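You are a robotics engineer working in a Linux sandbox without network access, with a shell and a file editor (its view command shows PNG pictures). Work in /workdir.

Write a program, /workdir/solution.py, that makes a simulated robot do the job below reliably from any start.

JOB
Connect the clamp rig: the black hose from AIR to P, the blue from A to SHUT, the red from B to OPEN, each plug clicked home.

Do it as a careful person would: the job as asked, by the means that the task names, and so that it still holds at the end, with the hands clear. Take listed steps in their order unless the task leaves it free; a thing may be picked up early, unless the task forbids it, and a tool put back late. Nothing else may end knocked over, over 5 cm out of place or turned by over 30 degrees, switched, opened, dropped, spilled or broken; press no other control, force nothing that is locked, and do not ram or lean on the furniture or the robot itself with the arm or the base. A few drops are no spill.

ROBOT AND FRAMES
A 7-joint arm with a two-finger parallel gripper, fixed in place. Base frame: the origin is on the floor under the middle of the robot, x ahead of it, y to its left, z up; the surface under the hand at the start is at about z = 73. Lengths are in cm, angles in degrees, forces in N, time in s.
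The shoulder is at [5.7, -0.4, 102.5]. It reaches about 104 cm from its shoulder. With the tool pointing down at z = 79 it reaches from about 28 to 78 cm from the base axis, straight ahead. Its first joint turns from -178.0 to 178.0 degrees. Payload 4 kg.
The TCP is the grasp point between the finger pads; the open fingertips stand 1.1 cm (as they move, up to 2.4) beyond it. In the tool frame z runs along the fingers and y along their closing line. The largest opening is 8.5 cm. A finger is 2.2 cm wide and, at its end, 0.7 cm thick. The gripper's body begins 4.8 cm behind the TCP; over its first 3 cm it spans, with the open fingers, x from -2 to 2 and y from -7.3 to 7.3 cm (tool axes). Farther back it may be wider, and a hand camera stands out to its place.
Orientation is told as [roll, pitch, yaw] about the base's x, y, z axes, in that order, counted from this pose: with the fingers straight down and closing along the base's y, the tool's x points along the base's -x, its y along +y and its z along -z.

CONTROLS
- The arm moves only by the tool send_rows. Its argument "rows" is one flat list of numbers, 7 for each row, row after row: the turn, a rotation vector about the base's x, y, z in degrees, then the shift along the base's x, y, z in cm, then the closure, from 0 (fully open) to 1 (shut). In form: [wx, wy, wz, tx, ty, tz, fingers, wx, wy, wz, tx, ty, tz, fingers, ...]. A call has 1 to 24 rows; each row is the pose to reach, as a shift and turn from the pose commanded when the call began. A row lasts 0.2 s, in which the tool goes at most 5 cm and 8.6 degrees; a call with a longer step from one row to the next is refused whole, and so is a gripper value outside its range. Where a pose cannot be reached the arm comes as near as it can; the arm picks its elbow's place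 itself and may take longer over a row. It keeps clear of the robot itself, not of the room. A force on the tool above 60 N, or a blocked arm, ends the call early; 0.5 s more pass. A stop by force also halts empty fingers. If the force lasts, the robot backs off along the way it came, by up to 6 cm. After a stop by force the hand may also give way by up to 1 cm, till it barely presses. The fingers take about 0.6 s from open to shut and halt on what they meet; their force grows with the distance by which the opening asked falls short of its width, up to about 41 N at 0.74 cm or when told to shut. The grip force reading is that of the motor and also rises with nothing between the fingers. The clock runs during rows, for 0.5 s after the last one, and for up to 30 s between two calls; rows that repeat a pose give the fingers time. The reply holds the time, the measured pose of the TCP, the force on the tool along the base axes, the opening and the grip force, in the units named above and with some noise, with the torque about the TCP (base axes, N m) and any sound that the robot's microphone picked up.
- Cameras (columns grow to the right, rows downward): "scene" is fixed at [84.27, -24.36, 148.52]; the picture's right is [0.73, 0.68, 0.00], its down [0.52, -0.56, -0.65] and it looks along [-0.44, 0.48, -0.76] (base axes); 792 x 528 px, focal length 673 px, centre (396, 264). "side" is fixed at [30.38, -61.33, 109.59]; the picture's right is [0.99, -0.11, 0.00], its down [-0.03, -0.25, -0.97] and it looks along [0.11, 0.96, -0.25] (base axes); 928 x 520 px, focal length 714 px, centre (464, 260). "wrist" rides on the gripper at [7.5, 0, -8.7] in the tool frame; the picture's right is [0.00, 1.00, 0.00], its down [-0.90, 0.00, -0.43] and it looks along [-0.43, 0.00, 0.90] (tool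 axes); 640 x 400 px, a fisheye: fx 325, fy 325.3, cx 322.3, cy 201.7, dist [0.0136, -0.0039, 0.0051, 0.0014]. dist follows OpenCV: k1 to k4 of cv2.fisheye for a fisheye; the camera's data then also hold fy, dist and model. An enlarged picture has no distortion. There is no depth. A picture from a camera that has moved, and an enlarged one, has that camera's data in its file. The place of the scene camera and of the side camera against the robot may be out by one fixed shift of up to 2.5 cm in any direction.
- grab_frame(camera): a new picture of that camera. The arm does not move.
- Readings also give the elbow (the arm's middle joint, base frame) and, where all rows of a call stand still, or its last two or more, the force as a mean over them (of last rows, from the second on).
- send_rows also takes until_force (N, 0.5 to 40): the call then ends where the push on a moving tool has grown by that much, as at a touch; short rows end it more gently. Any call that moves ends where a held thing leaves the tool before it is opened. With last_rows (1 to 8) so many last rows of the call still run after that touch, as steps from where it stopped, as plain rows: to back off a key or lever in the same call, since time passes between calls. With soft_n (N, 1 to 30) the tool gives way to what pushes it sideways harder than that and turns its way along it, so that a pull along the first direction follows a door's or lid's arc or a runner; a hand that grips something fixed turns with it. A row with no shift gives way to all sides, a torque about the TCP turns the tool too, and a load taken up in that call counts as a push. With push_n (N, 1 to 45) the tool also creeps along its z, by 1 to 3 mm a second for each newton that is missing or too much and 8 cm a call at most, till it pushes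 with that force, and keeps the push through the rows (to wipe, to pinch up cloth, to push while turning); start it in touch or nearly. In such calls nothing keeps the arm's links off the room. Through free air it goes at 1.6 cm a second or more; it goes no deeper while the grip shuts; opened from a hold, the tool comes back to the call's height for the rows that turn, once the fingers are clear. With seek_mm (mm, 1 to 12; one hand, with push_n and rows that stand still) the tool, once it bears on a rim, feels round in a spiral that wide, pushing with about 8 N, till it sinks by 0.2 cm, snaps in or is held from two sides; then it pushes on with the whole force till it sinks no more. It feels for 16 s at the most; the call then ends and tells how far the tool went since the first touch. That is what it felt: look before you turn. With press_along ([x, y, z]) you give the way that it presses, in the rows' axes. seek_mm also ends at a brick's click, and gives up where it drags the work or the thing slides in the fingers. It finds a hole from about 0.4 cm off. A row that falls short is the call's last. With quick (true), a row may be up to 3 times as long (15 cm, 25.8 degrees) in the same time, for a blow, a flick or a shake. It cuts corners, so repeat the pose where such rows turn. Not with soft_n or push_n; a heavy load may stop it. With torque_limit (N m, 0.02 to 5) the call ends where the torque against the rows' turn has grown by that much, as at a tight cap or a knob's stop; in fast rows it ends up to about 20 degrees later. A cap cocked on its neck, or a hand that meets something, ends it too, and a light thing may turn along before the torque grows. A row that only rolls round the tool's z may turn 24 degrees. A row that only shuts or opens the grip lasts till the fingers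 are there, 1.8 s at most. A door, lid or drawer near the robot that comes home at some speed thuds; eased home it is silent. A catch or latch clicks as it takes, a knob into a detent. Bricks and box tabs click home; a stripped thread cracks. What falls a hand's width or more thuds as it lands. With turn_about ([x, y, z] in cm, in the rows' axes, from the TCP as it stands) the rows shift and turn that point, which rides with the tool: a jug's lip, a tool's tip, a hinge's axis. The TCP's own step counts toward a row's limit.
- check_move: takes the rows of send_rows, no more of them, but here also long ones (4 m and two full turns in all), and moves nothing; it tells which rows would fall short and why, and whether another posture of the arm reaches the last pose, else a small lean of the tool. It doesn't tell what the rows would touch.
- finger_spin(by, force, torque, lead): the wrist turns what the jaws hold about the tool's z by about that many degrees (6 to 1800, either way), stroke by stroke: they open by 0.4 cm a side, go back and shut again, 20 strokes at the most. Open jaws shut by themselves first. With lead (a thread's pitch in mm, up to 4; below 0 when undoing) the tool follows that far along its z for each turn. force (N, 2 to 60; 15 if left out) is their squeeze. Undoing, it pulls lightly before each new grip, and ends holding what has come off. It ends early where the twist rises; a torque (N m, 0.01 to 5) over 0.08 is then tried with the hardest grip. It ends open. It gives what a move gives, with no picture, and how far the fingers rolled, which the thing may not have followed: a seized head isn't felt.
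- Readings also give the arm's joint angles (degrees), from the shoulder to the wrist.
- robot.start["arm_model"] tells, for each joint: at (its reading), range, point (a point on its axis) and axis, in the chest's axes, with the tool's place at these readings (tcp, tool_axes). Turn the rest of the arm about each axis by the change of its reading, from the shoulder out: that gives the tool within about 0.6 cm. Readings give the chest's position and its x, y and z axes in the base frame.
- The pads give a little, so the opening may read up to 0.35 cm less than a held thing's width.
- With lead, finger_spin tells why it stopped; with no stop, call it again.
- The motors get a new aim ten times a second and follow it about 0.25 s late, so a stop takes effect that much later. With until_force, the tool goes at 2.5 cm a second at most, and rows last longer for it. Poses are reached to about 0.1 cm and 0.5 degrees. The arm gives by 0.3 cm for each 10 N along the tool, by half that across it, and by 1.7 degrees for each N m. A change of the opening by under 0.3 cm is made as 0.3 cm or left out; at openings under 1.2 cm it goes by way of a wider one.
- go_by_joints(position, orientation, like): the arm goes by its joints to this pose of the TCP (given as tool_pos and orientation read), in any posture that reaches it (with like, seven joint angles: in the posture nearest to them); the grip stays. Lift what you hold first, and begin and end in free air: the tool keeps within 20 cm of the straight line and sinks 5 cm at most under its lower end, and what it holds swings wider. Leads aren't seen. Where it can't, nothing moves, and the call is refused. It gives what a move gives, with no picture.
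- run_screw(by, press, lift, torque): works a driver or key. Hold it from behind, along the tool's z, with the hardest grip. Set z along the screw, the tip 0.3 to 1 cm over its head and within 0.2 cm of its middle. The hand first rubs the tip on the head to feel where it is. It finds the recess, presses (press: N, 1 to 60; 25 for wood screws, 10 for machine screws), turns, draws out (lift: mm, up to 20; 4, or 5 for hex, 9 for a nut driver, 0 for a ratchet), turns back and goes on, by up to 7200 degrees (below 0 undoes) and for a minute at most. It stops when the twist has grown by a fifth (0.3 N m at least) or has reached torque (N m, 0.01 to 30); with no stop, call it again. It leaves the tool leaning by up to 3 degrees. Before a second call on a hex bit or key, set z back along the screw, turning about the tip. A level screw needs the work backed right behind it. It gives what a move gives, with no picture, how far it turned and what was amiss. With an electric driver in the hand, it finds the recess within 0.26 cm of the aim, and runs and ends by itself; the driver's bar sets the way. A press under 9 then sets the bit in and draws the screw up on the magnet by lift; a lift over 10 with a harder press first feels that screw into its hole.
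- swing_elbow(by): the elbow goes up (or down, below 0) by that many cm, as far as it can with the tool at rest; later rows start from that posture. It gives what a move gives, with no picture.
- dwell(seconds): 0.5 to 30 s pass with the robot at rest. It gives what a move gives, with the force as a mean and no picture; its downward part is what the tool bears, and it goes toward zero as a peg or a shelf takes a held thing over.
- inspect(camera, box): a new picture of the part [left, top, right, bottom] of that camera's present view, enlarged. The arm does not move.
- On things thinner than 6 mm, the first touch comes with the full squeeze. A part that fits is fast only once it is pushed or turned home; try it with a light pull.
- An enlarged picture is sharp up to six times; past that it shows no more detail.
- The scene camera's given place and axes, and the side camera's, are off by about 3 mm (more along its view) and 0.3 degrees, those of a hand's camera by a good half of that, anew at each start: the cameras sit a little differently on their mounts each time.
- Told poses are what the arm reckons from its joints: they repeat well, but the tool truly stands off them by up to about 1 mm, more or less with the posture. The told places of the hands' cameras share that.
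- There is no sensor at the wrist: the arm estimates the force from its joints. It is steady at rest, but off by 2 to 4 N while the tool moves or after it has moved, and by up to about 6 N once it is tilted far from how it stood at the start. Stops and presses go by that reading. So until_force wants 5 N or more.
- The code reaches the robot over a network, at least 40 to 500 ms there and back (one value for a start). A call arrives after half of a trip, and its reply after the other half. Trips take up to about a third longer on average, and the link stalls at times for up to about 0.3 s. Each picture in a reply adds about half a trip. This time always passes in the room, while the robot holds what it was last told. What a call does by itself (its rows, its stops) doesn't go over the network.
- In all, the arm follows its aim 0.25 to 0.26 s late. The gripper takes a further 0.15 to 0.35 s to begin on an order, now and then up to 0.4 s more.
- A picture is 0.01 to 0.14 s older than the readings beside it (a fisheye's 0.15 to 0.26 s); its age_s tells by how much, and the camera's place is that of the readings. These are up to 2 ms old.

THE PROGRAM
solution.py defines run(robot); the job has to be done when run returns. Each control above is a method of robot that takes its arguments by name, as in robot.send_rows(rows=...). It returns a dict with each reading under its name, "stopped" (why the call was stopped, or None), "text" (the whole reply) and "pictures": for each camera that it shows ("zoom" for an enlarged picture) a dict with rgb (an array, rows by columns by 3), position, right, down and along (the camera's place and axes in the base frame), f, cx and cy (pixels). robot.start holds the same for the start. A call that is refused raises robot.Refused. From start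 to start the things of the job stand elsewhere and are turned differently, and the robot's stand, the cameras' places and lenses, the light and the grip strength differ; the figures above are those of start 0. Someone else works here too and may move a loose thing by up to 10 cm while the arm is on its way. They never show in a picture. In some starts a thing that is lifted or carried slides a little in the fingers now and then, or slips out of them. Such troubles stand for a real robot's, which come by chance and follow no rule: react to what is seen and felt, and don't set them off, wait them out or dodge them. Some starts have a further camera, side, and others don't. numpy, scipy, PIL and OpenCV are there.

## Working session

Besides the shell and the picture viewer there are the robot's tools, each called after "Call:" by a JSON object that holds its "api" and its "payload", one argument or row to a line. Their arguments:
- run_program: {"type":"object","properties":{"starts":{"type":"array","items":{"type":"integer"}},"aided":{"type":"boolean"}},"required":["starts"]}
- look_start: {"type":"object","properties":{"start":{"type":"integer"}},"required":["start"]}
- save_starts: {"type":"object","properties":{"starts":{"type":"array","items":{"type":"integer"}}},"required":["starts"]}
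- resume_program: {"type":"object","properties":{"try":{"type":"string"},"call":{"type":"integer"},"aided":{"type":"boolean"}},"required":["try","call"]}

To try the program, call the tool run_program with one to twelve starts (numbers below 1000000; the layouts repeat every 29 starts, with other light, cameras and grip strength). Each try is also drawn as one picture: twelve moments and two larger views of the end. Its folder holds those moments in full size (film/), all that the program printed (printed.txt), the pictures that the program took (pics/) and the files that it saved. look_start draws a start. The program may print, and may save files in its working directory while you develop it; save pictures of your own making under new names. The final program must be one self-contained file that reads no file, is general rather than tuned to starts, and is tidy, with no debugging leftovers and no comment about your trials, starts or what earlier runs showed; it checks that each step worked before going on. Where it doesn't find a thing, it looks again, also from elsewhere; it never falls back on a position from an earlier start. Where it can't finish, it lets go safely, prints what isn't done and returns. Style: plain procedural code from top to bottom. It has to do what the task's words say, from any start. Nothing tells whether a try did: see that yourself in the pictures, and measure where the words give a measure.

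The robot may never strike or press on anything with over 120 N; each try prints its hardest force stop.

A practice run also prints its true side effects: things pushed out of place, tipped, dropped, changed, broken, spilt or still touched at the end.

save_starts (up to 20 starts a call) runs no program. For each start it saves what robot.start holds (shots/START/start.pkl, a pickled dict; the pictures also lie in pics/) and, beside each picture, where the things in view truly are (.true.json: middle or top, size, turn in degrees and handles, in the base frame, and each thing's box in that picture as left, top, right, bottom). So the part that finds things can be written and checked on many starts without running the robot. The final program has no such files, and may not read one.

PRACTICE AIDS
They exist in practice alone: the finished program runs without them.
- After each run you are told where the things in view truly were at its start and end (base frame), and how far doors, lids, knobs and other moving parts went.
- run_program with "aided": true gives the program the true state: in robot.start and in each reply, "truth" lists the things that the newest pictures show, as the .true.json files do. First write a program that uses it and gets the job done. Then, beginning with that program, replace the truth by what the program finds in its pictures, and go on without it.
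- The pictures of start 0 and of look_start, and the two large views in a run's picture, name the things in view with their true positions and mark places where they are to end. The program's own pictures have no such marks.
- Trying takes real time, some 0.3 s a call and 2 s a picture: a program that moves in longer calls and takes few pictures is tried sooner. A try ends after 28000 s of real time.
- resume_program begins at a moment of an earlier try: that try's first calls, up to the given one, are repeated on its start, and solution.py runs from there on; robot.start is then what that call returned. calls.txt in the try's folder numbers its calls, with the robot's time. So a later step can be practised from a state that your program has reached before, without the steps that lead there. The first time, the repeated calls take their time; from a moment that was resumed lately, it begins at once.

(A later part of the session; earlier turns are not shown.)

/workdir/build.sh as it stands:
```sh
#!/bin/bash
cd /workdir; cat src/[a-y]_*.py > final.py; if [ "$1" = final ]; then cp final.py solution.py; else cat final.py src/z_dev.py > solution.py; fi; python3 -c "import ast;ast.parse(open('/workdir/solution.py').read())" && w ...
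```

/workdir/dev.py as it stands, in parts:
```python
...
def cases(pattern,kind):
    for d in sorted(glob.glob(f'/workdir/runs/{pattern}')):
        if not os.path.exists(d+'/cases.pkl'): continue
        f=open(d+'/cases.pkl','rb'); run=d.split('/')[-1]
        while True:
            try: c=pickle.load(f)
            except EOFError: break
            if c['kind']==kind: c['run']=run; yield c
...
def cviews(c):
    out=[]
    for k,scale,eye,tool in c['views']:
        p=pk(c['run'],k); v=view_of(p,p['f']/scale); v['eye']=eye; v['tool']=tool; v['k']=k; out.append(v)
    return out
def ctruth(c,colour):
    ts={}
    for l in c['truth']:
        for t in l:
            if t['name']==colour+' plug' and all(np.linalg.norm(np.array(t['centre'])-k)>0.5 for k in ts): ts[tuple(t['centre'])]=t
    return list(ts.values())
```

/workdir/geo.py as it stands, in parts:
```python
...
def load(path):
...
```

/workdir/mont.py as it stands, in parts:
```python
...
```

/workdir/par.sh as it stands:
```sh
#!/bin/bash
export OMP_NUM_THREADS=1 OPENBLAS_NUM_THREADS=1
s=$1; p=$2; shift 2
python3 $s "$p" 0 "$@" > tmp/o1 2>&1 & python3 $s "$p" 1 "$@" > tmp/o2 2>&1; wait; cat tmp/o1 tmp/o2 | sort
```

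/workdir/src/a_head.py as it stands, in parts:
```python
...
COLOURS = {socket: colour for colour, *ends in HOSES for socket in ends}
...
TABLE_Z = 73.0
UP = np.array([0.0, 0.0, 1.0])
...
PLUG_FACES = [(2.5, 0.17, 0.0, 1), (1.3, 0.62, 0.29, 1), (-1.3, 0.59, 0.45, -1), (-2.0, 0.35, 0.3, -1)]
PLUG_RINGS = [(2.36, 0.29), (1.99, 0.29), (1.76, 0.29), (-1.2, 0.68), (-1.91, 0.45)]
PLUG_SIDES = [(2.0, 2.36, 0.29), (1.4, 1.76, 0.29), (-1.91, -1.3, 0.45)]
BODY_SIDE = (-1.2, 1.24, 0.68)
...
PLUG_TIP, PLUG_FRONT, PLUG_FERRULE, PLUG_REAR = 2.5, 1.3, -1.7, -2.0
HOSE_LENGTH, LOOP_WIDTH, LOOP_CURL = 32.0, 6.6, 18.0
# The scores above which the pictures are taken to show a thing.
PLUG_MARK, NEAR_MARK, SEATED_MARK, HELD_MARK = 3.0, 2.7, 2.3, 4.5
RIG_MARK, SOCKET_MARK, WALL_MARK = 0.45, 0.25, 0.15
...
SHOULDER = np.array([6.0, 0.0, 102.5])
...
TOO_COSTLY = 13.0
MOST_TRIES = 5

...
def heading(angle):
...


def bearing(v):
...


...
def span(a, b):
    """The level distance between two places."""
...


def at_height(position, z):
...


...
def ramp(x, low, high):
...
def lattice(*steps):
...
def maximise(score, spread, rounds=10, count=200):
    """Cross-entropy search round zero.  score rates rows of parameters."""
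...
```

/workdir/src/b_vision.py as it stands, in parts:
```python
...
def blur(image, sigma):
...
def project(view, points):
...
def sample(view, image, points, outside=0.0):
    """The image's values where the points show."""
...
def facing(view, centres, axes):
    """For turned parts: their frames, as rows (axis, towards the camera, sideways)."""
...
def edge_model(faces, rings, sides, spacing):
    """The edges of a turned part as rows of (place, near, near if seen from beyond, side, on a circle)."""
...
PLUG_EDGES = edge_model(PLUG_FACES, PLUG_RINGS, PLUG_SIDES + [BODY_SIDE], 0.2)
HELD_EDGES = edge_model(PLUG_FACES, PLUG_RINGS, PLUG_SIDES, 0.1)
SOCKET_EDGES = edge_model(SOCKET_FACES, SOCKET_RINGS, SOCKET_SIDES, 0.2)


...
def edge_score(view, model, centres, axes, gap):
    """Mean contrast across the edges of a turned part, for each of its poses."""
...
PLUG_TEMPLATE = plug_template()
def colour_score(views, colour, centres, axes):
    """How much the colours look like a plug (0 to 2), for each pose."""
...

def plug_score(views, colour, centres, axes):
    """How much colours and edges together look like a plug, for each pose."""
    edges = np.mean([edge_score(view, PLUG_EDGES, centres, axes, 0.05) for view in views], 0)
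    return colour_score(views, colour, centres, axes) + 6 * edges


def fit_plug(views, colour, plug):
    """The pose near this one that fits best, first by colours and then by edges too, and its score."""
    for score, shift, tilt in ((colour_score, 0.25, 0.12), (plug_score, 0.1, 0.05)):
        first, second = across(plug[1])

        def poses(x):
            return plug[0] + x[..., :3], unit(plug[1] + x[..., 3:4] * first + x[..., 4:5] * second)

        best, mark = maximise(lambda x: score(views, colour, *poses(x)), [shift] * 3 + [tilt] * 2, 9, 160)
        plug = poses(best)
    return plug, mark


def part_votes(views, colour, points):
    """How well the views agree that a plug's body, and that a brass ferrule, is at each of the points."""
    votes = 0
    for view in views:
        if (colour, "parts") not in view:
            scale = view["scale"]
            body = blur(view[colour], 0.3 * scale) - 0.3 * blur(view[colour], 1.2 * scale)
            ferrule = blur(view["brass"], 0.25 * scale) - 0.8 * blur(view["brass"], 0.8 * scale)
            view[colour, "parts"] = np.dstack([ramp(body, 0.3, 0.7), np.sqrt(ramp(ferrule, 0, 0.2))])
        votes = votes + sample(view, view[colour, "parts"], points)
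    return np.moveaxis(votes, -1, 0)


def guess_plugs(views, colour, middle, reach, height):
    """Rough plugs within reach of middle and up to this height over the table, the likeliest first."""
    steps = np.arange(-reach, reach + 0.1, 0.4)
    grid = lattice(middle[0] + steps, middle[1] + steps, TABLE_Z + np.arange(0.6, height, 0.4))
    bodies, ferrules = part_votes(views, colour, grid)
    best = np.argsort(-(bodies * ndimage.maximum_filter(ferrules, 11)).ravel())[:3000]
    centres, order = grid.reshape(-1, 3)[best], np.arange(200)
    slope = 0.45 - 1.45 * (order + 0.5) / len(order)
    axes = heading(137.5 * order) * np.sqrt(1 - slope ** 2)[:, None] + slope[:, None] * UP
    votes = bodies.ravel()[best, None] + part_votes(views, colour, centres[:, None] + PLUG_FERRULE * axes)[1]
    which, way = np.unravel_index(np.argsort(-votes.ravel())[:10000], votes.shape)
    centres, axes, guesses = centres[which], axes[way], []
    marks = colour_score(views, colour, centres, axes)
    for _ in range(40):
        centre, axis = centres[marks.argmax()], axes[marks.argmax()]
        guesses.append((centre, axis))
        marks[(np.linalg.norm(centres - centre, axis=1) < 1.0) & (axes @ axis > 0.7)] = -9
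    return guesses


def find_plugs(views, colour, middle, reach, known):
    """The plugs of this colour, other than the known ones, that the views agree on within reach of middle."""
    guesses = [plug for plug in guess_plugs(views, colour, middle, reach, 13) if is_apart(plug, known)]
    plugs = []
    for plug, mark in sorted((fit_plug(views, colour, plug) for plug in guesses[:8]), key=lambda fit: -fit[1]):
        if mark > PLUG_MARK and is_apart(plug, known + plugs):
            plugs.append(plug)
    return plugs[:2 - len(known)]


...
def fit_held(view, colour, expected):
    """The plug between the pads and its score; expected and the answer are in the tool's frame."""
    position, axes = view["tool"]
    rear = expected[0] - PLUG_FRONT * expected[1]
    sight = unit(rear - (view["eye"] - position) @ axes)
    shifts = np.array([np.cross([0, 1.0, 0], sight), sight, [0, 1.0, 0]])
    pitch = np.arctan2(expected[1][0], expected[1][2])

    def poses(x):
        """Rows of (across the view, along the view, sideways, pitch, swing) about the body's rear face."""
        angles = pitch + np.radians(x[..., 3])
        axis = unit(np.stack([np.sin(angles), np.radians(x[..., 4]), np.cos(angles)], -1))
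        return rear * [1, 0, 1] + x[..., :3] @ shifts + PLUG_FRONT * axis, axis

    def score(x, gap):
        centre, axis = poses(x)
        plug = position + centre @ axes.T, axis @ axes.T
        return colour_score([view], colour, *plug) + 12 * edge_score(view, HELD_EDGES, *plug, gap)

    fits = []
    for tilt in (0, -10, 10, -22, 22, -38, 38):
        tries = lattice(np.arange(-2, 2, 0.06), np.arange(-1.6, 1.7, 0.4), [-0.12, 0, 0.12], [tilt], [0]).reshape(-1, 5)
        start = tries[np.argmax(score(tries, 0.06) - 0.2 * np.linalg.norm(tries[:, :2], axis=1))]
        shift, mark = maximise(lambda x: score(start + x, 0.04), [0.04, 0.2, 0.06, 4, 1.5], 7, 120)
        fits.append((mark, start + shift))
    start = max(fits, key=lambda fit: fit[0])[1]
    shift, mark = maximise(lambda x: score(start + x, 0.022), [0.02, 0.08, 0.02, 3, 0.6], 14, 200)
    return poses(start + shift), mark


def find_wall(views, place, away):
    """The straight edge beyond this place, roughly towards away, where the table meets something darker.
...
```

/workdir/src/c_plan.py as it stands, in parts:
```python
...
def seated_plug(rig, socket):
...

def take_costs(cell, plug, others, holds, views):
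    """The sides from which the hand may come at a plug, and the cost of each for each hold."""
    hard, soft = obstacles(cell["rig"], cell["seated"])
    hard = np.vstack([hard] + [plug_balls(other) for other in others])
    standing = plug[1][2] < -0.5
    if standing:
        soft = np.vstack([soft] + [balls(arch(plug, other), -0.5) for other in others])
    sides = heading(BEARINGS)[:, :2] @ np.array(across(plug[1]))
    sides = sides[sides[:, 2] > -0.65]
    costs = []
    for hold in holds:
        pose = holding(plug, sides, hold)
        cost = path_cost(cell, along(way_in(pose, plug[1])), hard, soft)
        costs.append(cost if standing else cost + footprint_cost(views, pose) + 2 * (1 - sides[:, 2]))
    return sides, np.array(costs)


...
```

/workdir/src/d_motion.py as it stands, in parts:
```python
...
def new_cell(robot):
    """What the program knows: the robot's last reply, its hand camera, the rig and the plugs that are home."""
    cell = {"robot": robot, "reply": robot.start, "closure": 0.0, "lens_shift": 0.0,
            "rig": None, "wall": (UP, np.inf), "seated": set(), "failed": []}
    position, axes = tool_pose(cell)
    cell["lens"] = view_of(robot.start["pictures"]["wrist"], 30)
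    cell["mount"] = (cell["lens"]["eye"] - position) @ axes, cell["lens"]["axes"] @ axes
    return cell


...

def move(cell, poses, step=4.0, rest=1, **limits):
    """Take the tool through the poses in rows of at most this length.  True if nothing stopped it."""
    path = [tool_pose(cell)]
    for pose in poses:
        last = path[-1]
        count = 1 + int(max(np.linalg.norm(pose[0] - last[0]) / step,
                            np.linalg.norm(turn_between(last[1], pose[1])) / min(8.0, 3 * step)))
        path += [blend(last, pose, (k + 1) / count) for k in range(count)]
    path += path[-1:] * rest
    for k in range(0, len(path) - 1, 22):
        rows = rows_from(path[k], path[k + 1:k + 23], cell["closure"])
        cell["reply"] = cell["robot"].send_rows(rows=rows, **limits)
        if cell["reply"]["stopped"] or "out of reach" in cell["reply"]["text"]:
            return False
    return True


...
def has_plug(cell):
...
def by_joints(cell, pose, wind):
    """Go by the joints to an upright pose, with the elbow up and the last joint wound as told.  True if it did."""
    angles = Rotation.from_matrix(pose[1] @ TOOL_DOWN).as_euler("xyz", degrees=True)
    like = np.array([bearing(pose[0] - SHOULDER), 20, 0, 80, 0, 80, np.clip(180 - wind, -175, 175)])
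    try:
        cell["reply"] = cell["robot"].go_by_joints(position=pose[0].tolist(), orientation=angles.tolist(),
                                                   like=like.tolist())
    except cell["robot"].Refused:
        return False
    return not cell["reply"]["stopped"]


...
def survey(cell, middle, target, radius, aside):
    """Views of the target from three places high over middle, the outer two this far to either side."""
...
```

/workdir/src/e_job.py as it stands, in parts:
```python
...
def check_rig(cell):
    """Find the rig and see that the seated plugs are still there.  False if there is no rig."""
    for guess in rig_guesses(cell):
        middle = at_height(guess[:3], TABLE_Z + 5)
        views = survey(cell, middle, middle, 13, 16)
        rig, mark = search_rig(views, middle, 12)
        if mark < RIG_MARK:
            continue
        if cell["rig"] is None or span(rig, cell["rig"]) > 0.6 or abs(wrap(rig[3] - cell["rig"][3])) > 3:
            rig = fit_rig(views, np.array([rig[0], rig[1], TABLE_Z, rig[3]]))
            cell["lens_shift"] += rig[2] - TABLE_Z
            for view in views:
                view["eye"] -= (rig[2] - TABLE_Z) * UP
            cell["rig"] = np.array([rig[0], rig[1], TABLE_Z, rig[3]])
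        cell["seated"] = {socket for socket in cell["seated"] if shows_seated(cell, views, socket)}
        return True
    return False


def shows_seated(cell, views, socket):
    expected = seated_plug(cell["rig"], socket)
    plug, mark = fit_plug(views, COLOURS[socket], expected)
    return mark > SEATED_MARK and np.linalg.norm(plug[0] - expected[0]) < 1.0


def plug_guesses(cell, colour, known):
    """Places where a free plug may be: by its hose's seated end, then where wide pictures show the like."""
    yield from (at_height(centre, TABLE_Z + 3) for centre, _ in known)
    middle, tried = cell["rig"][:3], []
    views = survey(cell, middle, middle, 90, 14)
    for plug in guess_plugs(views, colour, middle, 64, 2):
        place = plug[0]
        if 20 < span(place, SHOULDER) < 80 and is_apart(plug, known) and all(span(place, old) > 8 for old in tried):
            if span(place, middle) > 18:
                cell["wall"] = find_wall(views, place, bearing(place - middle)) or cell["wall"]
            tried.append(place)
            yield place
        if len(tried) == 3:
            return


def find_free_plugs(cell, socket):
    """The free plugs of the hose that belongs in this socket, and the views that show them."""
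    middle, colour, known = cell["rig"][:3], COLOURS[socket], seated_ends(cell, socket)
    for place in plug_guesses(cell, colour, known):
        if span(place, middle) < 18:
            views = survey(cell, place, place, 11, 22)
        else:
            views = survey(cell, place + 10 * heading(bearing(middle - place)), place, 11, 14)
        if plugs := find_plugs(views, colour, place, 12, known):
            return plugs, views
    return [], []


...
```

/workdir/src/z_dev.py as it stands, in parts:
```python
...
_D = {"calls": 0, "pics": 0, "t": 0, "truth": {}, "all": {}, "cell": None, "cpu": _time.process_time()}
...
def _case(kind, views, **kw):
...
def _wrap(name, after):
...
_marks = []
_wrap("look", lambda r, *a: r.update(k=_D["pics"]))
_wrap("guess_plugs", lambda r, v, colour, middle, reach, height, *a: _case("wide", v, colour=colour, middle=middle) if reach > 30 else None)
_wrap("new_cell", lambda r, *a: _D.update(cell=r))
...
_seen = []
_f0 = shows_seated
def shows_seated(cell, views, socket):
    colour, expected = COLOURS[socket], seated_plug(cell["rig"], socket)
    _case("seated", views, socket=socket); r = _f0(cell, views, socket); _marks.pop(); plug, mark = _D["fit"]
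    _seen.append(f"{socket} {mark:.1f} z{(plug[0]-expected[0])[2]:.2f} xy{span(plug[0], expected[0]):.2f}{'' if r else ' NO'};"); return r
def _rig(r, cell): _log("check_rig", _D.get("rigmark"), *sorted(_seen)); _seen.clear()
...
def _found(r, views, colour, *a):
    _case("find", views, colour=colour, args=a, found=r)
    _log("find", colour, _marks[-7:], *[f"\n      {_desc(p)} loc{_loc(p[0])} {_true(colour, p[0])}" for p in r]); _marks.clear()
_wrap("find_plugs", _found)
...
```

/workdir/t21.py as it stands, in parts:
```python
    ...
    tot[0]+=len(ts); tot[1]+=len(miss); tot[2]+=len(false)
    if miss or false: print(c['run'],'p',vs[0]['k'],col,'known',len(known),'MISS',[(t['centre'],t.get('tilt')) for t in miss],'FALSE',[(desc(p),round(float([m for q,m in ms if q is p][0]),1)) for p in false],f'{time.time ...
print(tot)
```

View /workdir/tmp/a.png

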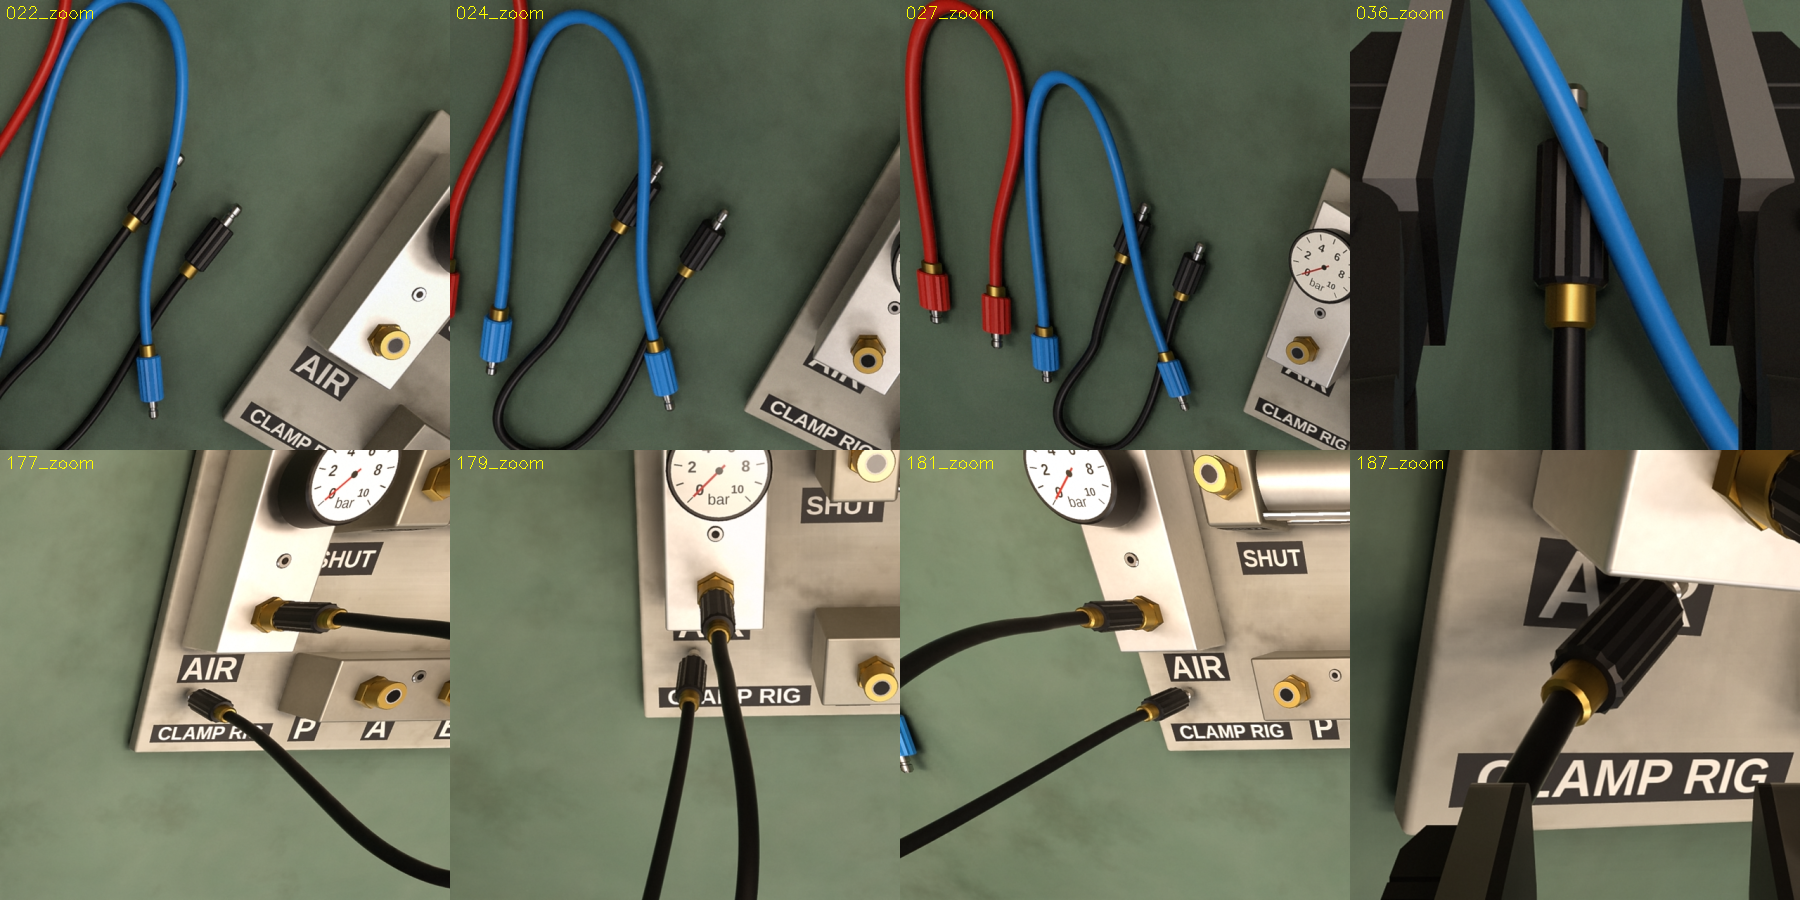

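```bash
cd /workdir; python3 - <<'E'
def sub(f,a,b,n=1):
    s=open(f).read(); assert s.count(a)>=1,(f,a); open(f,'w').write(s.replace(a,b) if n==0 else s.replace(a,b,n))
V='src/b_vision.py'; J='src/e_job.py'; P='src/c_plan.py'; M='src/d_motion.py'; H='src/a_head.py'
sub(V,'''HELD_EDGES = edge_model(PLUG_FACES, PLUG_RINGS, PLUG_SIDES, 0.1)
''','''HELD_EDGES = edge_model(PLUG_FACES, PLUG_RINGS, PLUG_SIDES, 0.1)
SEATED_EDGES = edge_model(PLUG_FACES[1:], PLUG_RINGS[3:], PLUG_SIDES[2:] + [BODY_SIDE], 0.15)
''')
sub(V,'''def plug_score(views, colour, centres, axes):
    """How much colours and edges together look like a plug, for each pose."""
    edges = np.mean([edge_score(view, PLUG_EDGES, centres, axes, 0.05) for view in views], 0)
    return colour_score(views, colour, centres, axes) + 6 * edges
''','''def plug_score(views, colour, centres, axes, model=PLUG_EDGES):
    """How much colours and edges together look like a plug, for each pose."""
    edges = np.mean([edge_score(view, model, centres, axes, 0.05) for view in views], 0)
    return colour_score(views, colour, centres, axes) + 6 * edges


def right_colour(views, colour, plug):
    """1 where the plug's body has this colour, down to 0 where it has not."""
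    body = PLUG_TEMPLATE[:12, :3]
    return ramp(np.mean([sample(view, view[colour], plug[0] + body @ facing(view, *plug)) for view in views]), 0.2, 0.42)
''')
sub(V,'''        plug = poses(best)
    return plug, mark
''','''        plug = poses(best)
    return plug, mark * right_colour(views, colour, plug)


def fit_seated(views, colour, plug):
    """How far from this place the views show a plug that stands in a socket, and its score."""
    def score(shifts):
        return plug_score(views, colour, plug[0] + shifts, plug[1] + 0 * shifts, SEATED_EDGES)

    steps = np.arange(-0.5, 0.51, 0.1)
    shifts = lattice(steps, steps, np.arange(-0.5, 1.3, 0.1)).reshape(-1, 3)
    start = shifts[score(shifts).argmax()]
    shift, mark = maximise(lambda x: score(start + x), [0.05, 0.05, 0.08], 6, 100)
    return start + shift, mark * right_colour(views, colour, (plug[0] + start + shift, plug[1]))
''')
sub(V,"guesses[:8]), key","guesses[:12]), key")
sub(V,'''    return poses(start + shift), mark
''','''    centre, axis = poses(start + shift)
    return (centre, axis), mark * right_colour([view], colour, (position + axes @ centre, axes @ axis))
''')
sub(H,"PLUG_MARK, NEAR_MARK, SEATED_MARK, HELD_MARK = 3.0, 2.7, 2.3, 4.5","PLUG_MARK, NEAR_MARK, SEATED_MARK, HELD_MARK = 3.15, 2.7, 2.3, 4.5")
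sub(H,"MOST_TRIES = 5","MOST_TRIES = 8")
sub(P,'''def take_costs(cell, plug, others, holds, views):
    """The sides from which the hand may come at a plug, and the cost of each for each hold."""''','''def cover_cost(views, colour, plug):
    """How much the pictures show of another hose lying across the plug."""
    points = plug[0] + np.linspace(PLUG_REAR, PLUG_TIP, 10)[:, None] * plug[1] + BODY_SIDE[2] * UP
    seen = [sum(sample(view, view[other], points) for other in {"red", "blue"} - {colour}).mean() for view in views]
    return 12 * min(seen, default=0)


def take_costs(cell, colour, plug, others, holds, views):
    """The sides from which the hand may come at a plug, and the cost of each for each hold."""''')
sub(P,"    return sides, np.array(costs)\n","    return sides, np.array(costs) + cover_cost(views, colour, plug)\n")
sub(P,"take_costs(cell, plug, others, holds, views)","take_costs(cell, COLOURS[socket], plug, others, holds, views)")
sub(J,"take_costs(cell, plug, others, holds, views)","take_costs(cell, COLOURS[socket], plug, others, holds, views)")
sub(M,'''"seated": set(), "failed": []}''','''"seated": set(), "popped": False, "failed": []}''')
sub(M,'''def move(cell, poses''','''def note(cell, reply):
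    """Keep the robot's reply, and whether a plug that the fingers do not hold was heard to pop out."""
    cell["reply"] = reply
    cell["popped"] |= "pop" in reply.get("heard", "") and not has_plug(cell)


def move(cell, poses''')
sub(M,'''        cell["reply"] = cell["robot"].send_rows(rows=rows, **limits)''','''        note(cell, cell["robot"].send_rows(rows=rows, **limits))''')
sub(M,'''        cell["reply"] = cell["robot"].go_by_joints(position=pose[0].tolist(), orientation=angles.tolist(),
                                                   like=like.tolist())''','''        note(cell, cell["robot"].go_by_joints(position=pose[0].tolist(), orientation=angles.tolist(),
                                              like=like.tolist()))''')
sub(J,'''        cell["seated"] = {socket for socket in cell["seated"] if shows_seated(cell, views, socket)}
        return True
''','''        doubtful = {socket for socket in cell["seated"] if not shows_seated(cell, views, socket)}
        if doubtful:
            views = survey(cell, middle - 5 * heading(bearing(middle - SHOULDER)), middle, 13, 23)
            cell["seated"] -= {socket for socket in doubtful if not shows_seated(cell, views, socket)}
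        cell["popped"] = False
        return True
''')
sub(J,'''    expected = seated_plug(cell["rig"], socket)
    plug, mark = fit_plug(views, COLOURS[socket], expected)
    return mark > SEATED_MARK and np.linalg.norm(plug[0] - expected[0]) < 1.0
''','''    """Whether the views show the right plug home in the socket.  After a pop, less doubt is allowed."""
    offset, mark = fit_seated(views, COLOURS[socket], seated_plug(cell["rig"], socket))
    return mark > SEATED_MARK and np.hypot(*offset[:2]) < 0.4 and offset[2] < (0.17 if cell["popped"] else 0.45)
''')
s=open(J).read(); a=s.index('def plug_guesses'); b=s.index('def find_free_plugs')
open(J,'w').write(s[:a]+'''def plug_guesses(cell, colour, known):
    """Places where a free plug may be: by its hose's seated end, where wide pictures show the like, on the rig."""
    middle, reach = (at_height(known[0][0], TABLE_Z + 3), HOSE_LENGTH) if known else (cell["rig"][:3] + 3 * UP, 64)
    if known:
        yield middle
    views, tried = survey(cell, middle, middle, 90, 14), []
    for plug in guess_plugs(views, colour, middle, reach, 2.5):
        place = plug[0]
        if len(tried) < 3 and 20 < span(place, SHOULDER) < 80 and all(span(place, old) > 8 for old in tried):
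            if span(place, cell["rig"]) > 18:
                cell["wall"] = find_wall(views, place, bearing(place - cell["rig"][:3])) or cell["wall"]
            tried.append(place)
            yield place
    yield from middle + 9 * heading(np.arange(0, 360, 90) + 25 * len(cell["failed"]))


'''+s[b:])
Z='src/z_dev.py'
sub(Z,'''_case("seated", views, socket=socket); r = _f0(cell, views, socket); _marks.pop(); plug, mark = _D["fit"]
    _seen.append(f"{socket} {mark:.1f} z{(plug[0]-expected[0])[2]:.2f} xy{span(plug[0], expected[0]):.2f}{'' if r else ' NO'};"); return r''','''_case("seated", views, socket=socket); r = _f0(cell, views, socket); off, mark = _D["seat"]
    _seen.append(f"{socket} {mark:.1f} z{off[2]:.2f} xy{np.hypot(*off[:2]):.2f}{'' if r else ' NO'};"); return r
_wrap("fit_seated", lambda r, *a: _D.update(seat=r))''')
sub(Z,'if reach > 30 else None','if reach > 20 else None')
sub(Z,'_marks[-7:], *[','sorted(_marks[-12:])[::-1][:6], *[')
E
grep -n "heard" -r runs/015_start22/printed.txt | head -3; python3 - <<'E'
import pickle
s=pickle.load(open('/workdir/shots/0/start.pkl','rb')); print({k:(v if k not in('pictures','text','arm_model') else '..') for k,v in s.items()})
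E
cat > t28.py <<'E'
from dev import *
pat=sys.argv[1]; part=int(sys.argv[2])
for n,c in enumerate(cases(pat,'wide')):
    if n%2!=part: continue
    vs=cviews(c); col=c['colour']; ts=ctruth(c,col); t0=time.time()
    gs=guess_plugs(vs,col,c['middle'],64,2.5); tried=[]
    for p in gs:
        if 20<span(p[0],SHOULDER)<80 and all(span(p[0],o)>8 for o in tried): tried.append(p[0])
    print(c['run'],'p%03d'%vs[0]['k'],col,[round(float(min([span(p,np.array(t['centre'])) for t in ts],default=-1)),1) for p in tried],[t['centre'][2] for t in ts],f'{time.time()-t0:.1f}s')
E
./par.sh t28.py "015_*"
cat > t29.py <<'E'
from dev import *
pat=sys.argv[1]; part=int(sys.argv[2]); out={}
for n,c in enumerate(cases(pat,'held')):
    if n%2!=part: continue
    v=cviews(c)[0]; col=c['colour']; p,R=v['tool']; h=c['found'][0]; q=(p+R@h[0],R@h[1])
    out.setdefault(col,[]).append(round(float(sample(v,v[col],q[0]+PLUG_TEMPLATE[:12,:3]@facing(v,*q)).mean()),2))
print({k:sorted(x) for k,x in out.items()})
E
./par.sh t29.py "015_*"
```

```text
{'stopped': None, 'text': '..', 'time_s': 0.0, 'tool_pos': [45.78, 4.52, 105.37], 'orientation': [0.0, 0.0, 0.0], 'force': [0.0, 0.0, 0.0], 'torque': [0.0, 0.0, 0.0], 'width': 8.52, 'finger_force': 0.1, 'joint angles': [-36.9, 23.8, -63.3, 88.8, 21.4, 80.6, 152.1], 'elbow': [18.59, -10.57, 141.19], 'chest position': [-0.01, -0.01, 102.48], 'chest axes': [[1.0, 0.0004, 0.0], [-0.0004, 1.0, 0.0], [0.0, 0.0, 1.0]], 'pictures': '..', 'arm_model': '..'}
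015_start1 p005 black [0.1, 36.4, 49.6, 27.9, 58.9, 40.4] [73.9, 73.7] 0.4s
015_start1 p031 blue [0.9] [73.9, 73.7] 0.4s
015_start1 p047 blue [1.8, 20.7, 29.8] [76.4, 80.1] 0.4s
015_start1 p072 blue [0.6, 2.4, 6.7] [74.0, 80.1] 0.4s
015_start1 p092 red [1.0, 18.3, 93.0] [73.9, 73.7] 0.4s
015_start17 p005 black [26.8] [73.7, 73.7] 0.4s
015_start17 p021 black [17.0] [80.1, 75.2] 0.4s
015_start17 p034 blue [8.8, 2.2] [74.1, 80.2] 0.4s
015_start17 p047 blue [0.4, 2.1, 10.8] [73.7, 80.2] 0.4s
015_start17 p057 blue [0.1, 2.2, 11.9, 8.5] [73.7, 80.2] 0.4s
015_start17 p067 blue [0.5, 2.2] [73.7, 80.2] 0.4s
015_start17 p077 blue [0.2, 2.2, 9.5] [73.7, 80.2] 0.4s
015_start2 p005 black [0.4, 41.2, 50.7] [73.9, 73.7] 0.4s
015_start2 p015 black [0.4, 49.4] [73.9, 73.7] 0.4s
015_start2 p041 blue [0.1] [73.9, 73.7] 0.4s
015_start2 p064 red [0.1] [73.9, 73.7] 0.4s
015_start22 p005 black [0.4, 29.4, 33.1, 52.1] [73.7, 73.8] 0.5s
015_start22 p015 black [0.4, 28.3, 33.1] [73.7, 73.8] 0.4s
015_start22 p038 blue [0.1] [73.9, 73.7] 0.4s
015_start22 p061 red [0.4] [73.9, 73.7] 0.4s
015_start22 p071 red [0.3] [73.9, 73.7] 0.4s
015_start22 p081 red [0.3] [73.9, 73.7] 0.4s
015_start22 p097 red [21.8] [76.4, 80.1] 0.4s
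015_start22 p115 red [21.2, 0.1] [76.4, 80.1] 0.4s
015_start22 p133 red [21.4, 0.5] [76.4, 80.1] 0.4s
015_start28 p005 black [] [73.9, 73.7] 0.4s
015_start28 p015 black [] [73.7, 73.7] 0.4s
015_start28 p025 black [] [73.9, 73.7] 0.4s
015_start28 p041 black [0.4] [80.1, 76.4] 0.4s
015_start28 p061 blue [0.7] [73.9, 73.7] 0.4s
015_start28 p084 red [0.6] [73.9, 73.7] 0.4s
015_start6 p005 black [23.9, 50.0, 26.5] [73.9, 73.7] 0.4s
015_start6 p028 blue [0.3, 17.5] [73.9, 73.8] 0.4s
015_start6 p051 red [0.2, 82.5] [73.9, 73.7] 0.4s
{'black': [0.0, 0.77, 0.82, 0.83, 0.84, 0.86, 0.89, 0.92, 0.92, 0.93, 0.95, 0.96, 0.98, 0.98], 'blue': [0.99, 1.0, 1.0, 1.0, 1.0, 1.0, 1.0, 1.0, 1.0, 1.0], 'red': [0.92, 1.0, 1.0, 1.0, 1.0, 1.0, 1.0, 1.0, 1.0]}
{'black': [0.0, 0.79, 0.79, 0.82, 0.86, 0.88, 0.89, 0.89, 0.89, 0.9, 0.9, 0.9, 0.93, 0.98], 'blue': [0.98, 1.0, 1.0, 1.0, 1.0, 1.0, 1.0, 1.0, 1.0, 1.0], 'red': [1.0, 1.0, 1.0, 1.0, 1.0, 1.0, 1.0, 1.0, 1.0]}
```

```bash
cd /workdir; python3 - <<'E'
def sub(f,a,b,n=1):
    s=open(f).read(); assert s.count(a)>=1,(f,a); open(f,'w').write(s.replace(a,b,n))
V='src/b_vision.py'
sub(V,"blur(view[colour], 0.3 * scale) - 0.3 * blur(view[colour], 1.2 * scale)","blur(view[colour], 0.3 * scale) - 0.7 * blur(view[colour], 1.6 * scale)")
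sub(V,"ramp(body, 0.3, 0.7)","ramp(body, 0.25, 0.55)")
sub(V,"(np.linalg.norm(centres - centre, axis=1) < 1.0) & (axes @ axis > 0.7)","np.linalg.norm(centres - centre, axis=1) + 1.3 * np.linalg.norm(axes - axis, axis=1) < 1 + reach / 20")
E
./par.sh t28.py "015_*" | grep black; ./par.sh t23.py "015_*" | awk '{print $1,$2,$3,$4,$5,$6}' | grep -vE "\(\[(0|1|0,|1,|\],)" ; ./par.sh t21.py "015_*"
```

```text
015_start1 p005 black [0.1, 36.4, 71.3, 30.6, 46.7, 80.8] [73.9, 73.7] 0.4s
015_start17 p005 black [0.4, 26.8] [73.7, 73.7] 0.4s
015_start17 p021 black [17.0] [80.1, 75.2] 0.4s
015_start2 p005 black [0.4, 41.2, 50.5] [73.9, 73.7] 0.4s
015_start2 p015 black [0.4, 41.9, 52.2] [73.9, 73.7] 0.4s
015_start22 p005 black [0.4, 29.4, 25.3, 40.6, 29.7, 33.1, 55.8] [73.7, 73.8] 0.4s
015_start22 p015 black [0.4, 28.5, 26.9, 29.3, 40.9, 33.1] [73.7, 73.8] 0.4s
015_start28 p005 black [] [73.9, 73.7] 0.4s
015_start28 p015 black [] [73.7, 73.7] 0.4s
015_start28 p025 black [] [73.9, 73.7] 0.3s
015_start28 p041 black [0.4, 28.7] [80.1, 76.4] 0.4s
015_start6 p005 black [0.4, 31.0, 27.2, 68.4, 56.9, 21.6, 47.0, 50.4, 32.3] [73.9, 73.7] 0.4s
015_start1 p050 blue 1 ([3], 0.3)
015_start17 p 40 blue known 0 MISS [([38.7, -2.5, 80.2], 1)] FALSE [] 1.3s
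[37, 0, 0]
[45, 1, 0]
```

```bash
cd /workdir; cat > t30.py <<'E'
from dev import *
c=[c for c in cases(sys.argv[1],'wide') if c['views'][0][0]==int(sys.argv[2])][0]
vs=cviews(c); col=c['colour']; gs=guess_plugs(vs,col,c['middle'],64,2.5); rows=[]
print([ (g[0].round(0).tolist(),round(float(colour_score(vs,col,*g)),2)) for g in gs[:12]], [t['centre'] for t in ctruth(c,col)])
for v in vs:
    im=cv2.cvtColor(v['rgb'].astype(np.uint8),cv2.COLOR_RGB2BGR).copy()
    for g in gs: q=project(v,g[0]); cv2.circle(im,(int(q[0]),int(q[1])),3,(0,255,255),1)
    for t in ctruth(c,col): q=project(v,np.array(t['centre'])); cv2.circle(im,(int(q[0]),int(q[1])),14,(255,0,255),1)
    pt=v[col,'parts']; rows.append(np.hstack([im,(np.dstack([pt[...,0],pt[...,1],0*pt[...,0]])*255).astype(np.uint8)]))
cv2.imwrite('tmp/a.png',np.vstack(rows))
E
python3 t30.py 015_start28 5
```

```text
[([2.0, -15.0, 74.0], 0.54), ([7.0, -14.0, 74.0], 0.52), ([5.0, -15.0, 74.0], 0.49), ([-0.0, -14.0, 74.0], 0.39), ([10.0, -14.0, 74.0], 0.37), ([1.0, -14.0, 74.0], 0.18), ([1.0, -14.0, 74.0], 0.18), ([1.0, -14.0, 74.0], 0.18), ([1.0, -14.0, 74.0], 0.18), ([1.0, -14.0, 74.0], 0.18), ([1.0, -14.0, 74.0], 0.18), ([1.0, -14.0, 74.0], 0.18)] [[23.7, -34.5, 73.9], [19.4, -35.4, 73.7]]
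```

View /workdir/tmp/a.png

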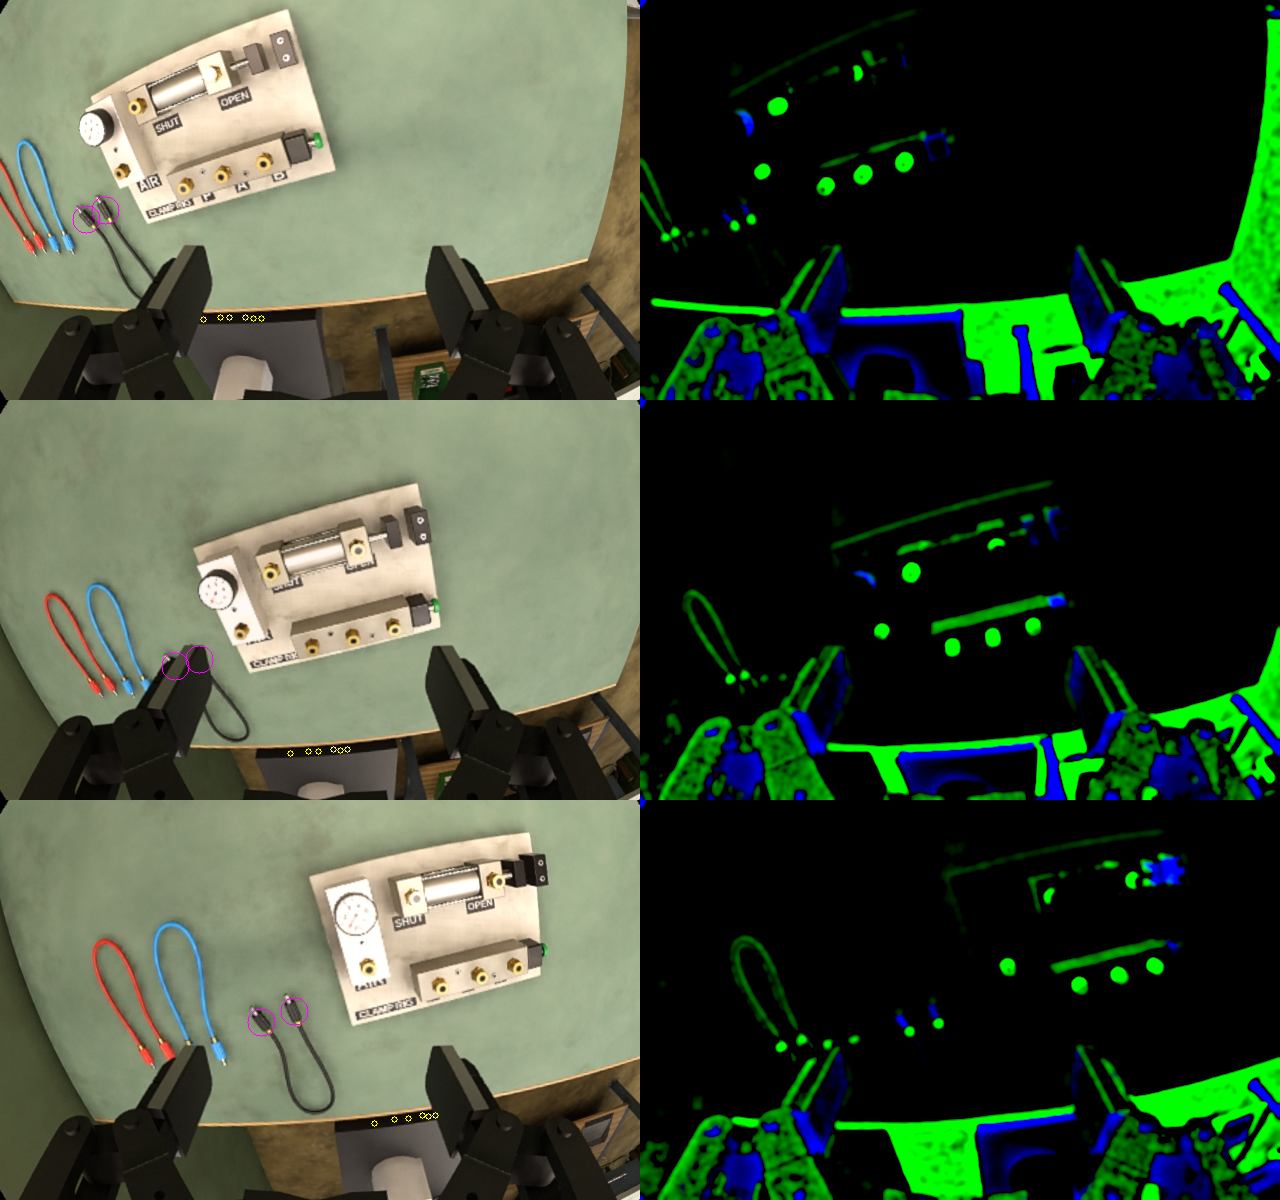

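```bash
cd /workdir; python3 - <<'E'
s=open('src/b_vision.py').read()
a=s.index('    bodies, ferrules = part_votes'); b=s.index('    marks = colour_score(views, colour, centres, axes)\n    for _ in range(40)')
s=s[:a]+'''    bodies, ferrules = part_votes(views, colour, grid)
    votes = bodies * ndimage.maximum_filter(ferrules, 11)
    peaks = votes > 0.85 * ndimage.maximum_filter(votes, 5)
    centres, order = grid[peaks][np.argsort(-votes[peaks])[:3000]], np.arange(200)
    slope = 0.45 - 1.45 * (order + 0.5) / len(order)
    axes = heading(137.5 * order) * np.sqrt(1 - slope ** 2)[:, None] + slope[:, None] * UP
    if not len(centres):
        return []
    votes = (part_votes(views, colour, centres[:, None] + PLUG_FERRULE * axes)[1]
             + part_votes(views, colour, centres[:, None] + 0.7 * axes)[0])
    centres, axes, guesses = centres.repeat(8, 0), axes[np.argsort(-votes)[:, :8].ravel()], []
'''+s[b:]
open('src/b_vision.py','w').write(s)
E
./par.sh t28.py "015_*" ; ./par.sh t23.py "015_*" | awk '{print $1,$2,$3,$4,$5,$6}' | grep -vE "\(\[(0|1|0,|1,|\],)" ; ./par.sh t21.py "015_*"
```

```text
015_start1 p005 black [0.1, 78.4, 70.6, 42.1, 36.5, 30.5, 36.0, 50.1, 50.5, 25.2, 24.4, 49.9, 44.0] [73.9, 73.7] 0.7s
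015_start1 p031 blue [1.1, 15.3, 8.6] [73.9, 73.7] 0.2s
015_start1 p047 blue [2.5, 9.1, 21.9, 28.9, 9.8, 8.2] [76.4, 80.1] 0.4s
015_start1 p072 blue [0.6, 2.4, 7.2, 11.8, 9.5, 8.8] [74.0, 80.1] 0.3s
015_start1 p092 red [1.0, 16.4, 7.8, 93.6, 89.7] [73.9, 73.7] 0.2s
015_start17 p005 black [0.2, 30.2, 27.2, 52.3, 74.6, 68.0, 53.6, 24.3, 61.8, 84.8] [73.7, 73.7] 0.6s
015_start17 p021 black [0.2, 20.2, 17.0, 37.1, 61.5, 73.6, 39.6, 56.9, 19.6, 45.5, 43.7, 66.7] [80.1, 75.2] 0.6s
015_start17 p034 blue [2.8, 8.8, 1.0, 9.8, 8.4] [74.1, 80.2] 0.2s
015_start17 p047 blue [0.4, 2.1, 10.0, 11.0, 9.4] [73.7, 80.2] 0.3s
015_start17 p057 blue [2.2, 0.6, 10.1, 9.3, 11.1, 10.6] [73.7, 80.2] 0.3s
015_start17 p067 blue [0.5, 2.2, 13.0, 10.3] [73.7, 80.2] 0.3s
015_start17 p077 blue [0.2, 4.2, 10.9, 9.5, 7.3, 8.9] [73.7, 80.2] 0.3s
015_start2 p005 black [0.4, 41.2, 80.3, 50.7, 38.1, 64.9, 34.6, 89.0, 53.9, 15.2, 59.1, 20.1] [73.9, 73.7] 0.6s
015_start2 p015 black [0.4, 41.9, 79.9, 55.2, 38.2, 15.6, 27.3, 34.6, 63.3, 53.9, 16.4, 89.8, 56.2] [73.9, 73.7] 0.7s
015_start2 p041 blue [0.1, 10.8] [73.9, 73.7] 0.2s
015_start2 p064 red [0.1, 15.5, 9.4] [73.9, 73.7] 0.2s
015_start22 p005 black [0.4, 29.0, 29.4, 30.0, 26.4, 8.6, 76.5, 58.5, 32.7, 40.6, 51.5, 23.5, 52.1] [73.7, 73.8] 0.6s
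015_start22 p015 black [0.4, 26.9, 30.2, 8.6, 29.4, 49.7, 28.2, 40.9, 58.3, 33.5, 66.3, 80.5] [73.7, 73.8] 0.6s
015_start22 p038 blue [0.1, 16.6, 8.5] [73.9, 73.7] 0.2s
015_start22 p061 red [0.4, 14.9, 7.5] [73.9, 73.7] 0.2s
015_start22 p071 red [0.3, 16.5, 9.0] [73.9, 73.7] 0.2s
015_start22 p081 red [0.3, 16.2, 8.6, 85.6] [73.9, 73.7] 0.2s
015_start22 p097 red [3.2, 22.1, 0.1, 14.1, 33.1, 11.5, 19.8, 27.6, 11.3, 17.0] [76.4, 80.1] 0.4s
015_start22 p115 red [5.7, 22.1, 0.7, 32.7, 10.7, 16.9, 25.2, 8.9, 18.6] [76.4, 80.1] 0.4s
015_start22 p133 red [5.7, 21.4, 0.7, 31.9, 58.3, 11.4, 16.5, 26.8, 15.8] [76.4, 80.1] 0.4s
015_start28 p005 black [0.3, 45.9, 37.4, 63.4, 29.8, 38.9, 72.2, 81.7, 18.9, 71.9, 18.8, 45.5, 52.7] [73.9, 73.7] 0.7s
015_start28 p015 black [0.1, 56.4, 46.1, 71.9, 81.2, 34.3, 39.3, 28.1, 89.2, 26.0, 54.3, 61.6, 79.9] [73.7, 73.7] 0.7s
015_start28 p025 black [0.0, 56.3, 46.5, 73.4, 34.3, 39.6, 81.2, 90.1, 28.2, 58.8, 25.1, 61.6, 83.4] [73.9, 73.7] 0.7s
015_start28 p041 black [0.4, 38.9, 28.1, 65.9, 24.1, 56.1, 20.0, 53.0, 73.9, 67.2, 46.7, 45.2, 27.8] [80.1, 76.4] 0.6s
015_start28 p061 blue [0.7, 9.7] [73.9, 73.7] 0.2s
015_start28 p084 red [0.6, 13.5, 101.7, 8.6] [73.9, 73.7] 0.2s
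015_start6 p005 black [0.4, 30.6, 73.1, 25.8, 66.5, 50.7, 29.3, 56.9, 32.8, 22.7, 24.6, 37.5, 64.9] [73.9, 73.7] 0.7s
015_start6 p028 blue [0.6, 17.5, 9.7] [73.9, 73.8] 0.2s
015_start6 p051 red [0.2, 82.5, 13.5] [73.9, 73.7] 0.2s
015_start1 p044 blue 1 ([-1], 0.5)
015_start22 p008 black 0 ([-1, 0],
015_start22 p018 black 0 ([4, 0],
015_start22 p150 red 1 ([-1], 0.5)
015_start17 p 40 blue known 0 MISS [([38.7, -2.5, 80.2], 1)] FALSE [] 1.4s
015_start22 p 150 red known 1 MISS [([42.9, -8.3, 74.5], 50)] FALSE [] 1.5s
015_start22 p 8 black known 0 MISS [([51.0, 28.7, 73.7], 89)] FALSE [] 1.2s
[37, 1, 0]
[45, 2, 0]
```

```bash
cd /workdir; cp src/b_vision.py tmp/bv.py; for v in "0.7, 5, 8" "0.85, 3, 8" "0.7, 5, 14" "0.8, 3, 14"; do python3 - "$v" <<'E'
import sys
a,b,c=[x.strip() for x in sys.argv[1].split(',')]
s=open('tmp/bv.py').read().replace("votes > 0.85 * ndimage.maximum_filter(votes, 5)",f"votes > {a} * ndimage.maximum_filter(votes, {b})").replace("centres.repeat(8, 0), axes[np.argsort(-votes)[:, :8]",f"centres.repeat({c}, 0), axes[np.argsort(-votes)[:, :{c}]")
open('src/b_vision.py','w').write(s)
E
echo "== $v"; ./par.sh t28.py "015_*" | grep black | awk '{printf "%s ",$4}'; echo; ./par.sh t23.py "015_*" | awk '{print $1,$2,$3,$4,$5,$6}' | grep -vE "\(\[(0\]|1\]|0, 1|1, 0|\],)"; done
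```

```text
== 0.7, 5, 8
[0.1, [0.2, [0.2, [0.4, [0.4, [0.4, [0.4, [0.3, [0.1, [0.0, [0.4, [0.4, 
015_start17 p040 blue 0 ([0, -1],
015_start22 p008 black 0 ([2, 0],
015_start22 p018 black 0 ([-1, 0],
== 0.85, 3, 8
[0.1, [0.2, [0.2, [0.4, [0.4, [0.4, [0.4, [0.3, [0.1, [0.0, [0.4, [0.4, 
015_start1 p050 blue 1 ([2], 0.5)
015_start17 p037 blue 0 ([2], 0.5)
015_start17 p040 blue 0 ([0, -1],
015_start22 p008 black 0 ([-1, 0],
015_start22 p018 black 0 ([5, 0],
== 0.7, 5, 14
[0.1, [0.2, [0.2, [0.4, [0.4, [0.4, [0.4, [0.3, [0.1, [0.0, [0.4, [0.4, 
015_start17 p040 blue 0 ([0, -1],
015_start22 p008 black 0 ([2, 0],
015_start22 p018 black 0 ([-1, 0],
== 0.8, 3, 14
[0.1, [0.2, [0.2, [0.4, [0.4, [0.4, [0.4, [0.3, [0.1, [0.0, [0.4, [0.4, 
015_start1 p050 blue 1 ([2], 0.6)
015_start17 p037 blue 0 ([2], 0.6)
015_start17 p040 blue 0 ([0, -1],
015_start22 p008 black 0 ([2, 0],
015_start22 p018 black 0 ([5, 0],
```

```bash
cd /workdir; python3 - <<'E'
s=open('tmp/bv.py').read().replace("votes > 0.85 * ndimage.maximum_filter(votes, 5)","votes > 0.7 * ndimage.maximum_filter(votes, 5)").replace("centres.repeat(8, 0), axes[np.argsort(-votes)[:, :8]","centres.repeat(10, 0), axes[np.argsort(-votes)[:, :10]")
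open('src/b_vision.py','w').write(s)
E
./par.sh t21.py "015_*"; ./build.sh
```

```text
015_start17 p 40 blue known 0 MISS [([38.7, -2.5, 80.2], 1)] FALSE [] 1.4s
[37, 0, 0]
[45, 1, 0]
1279 solution.py
```

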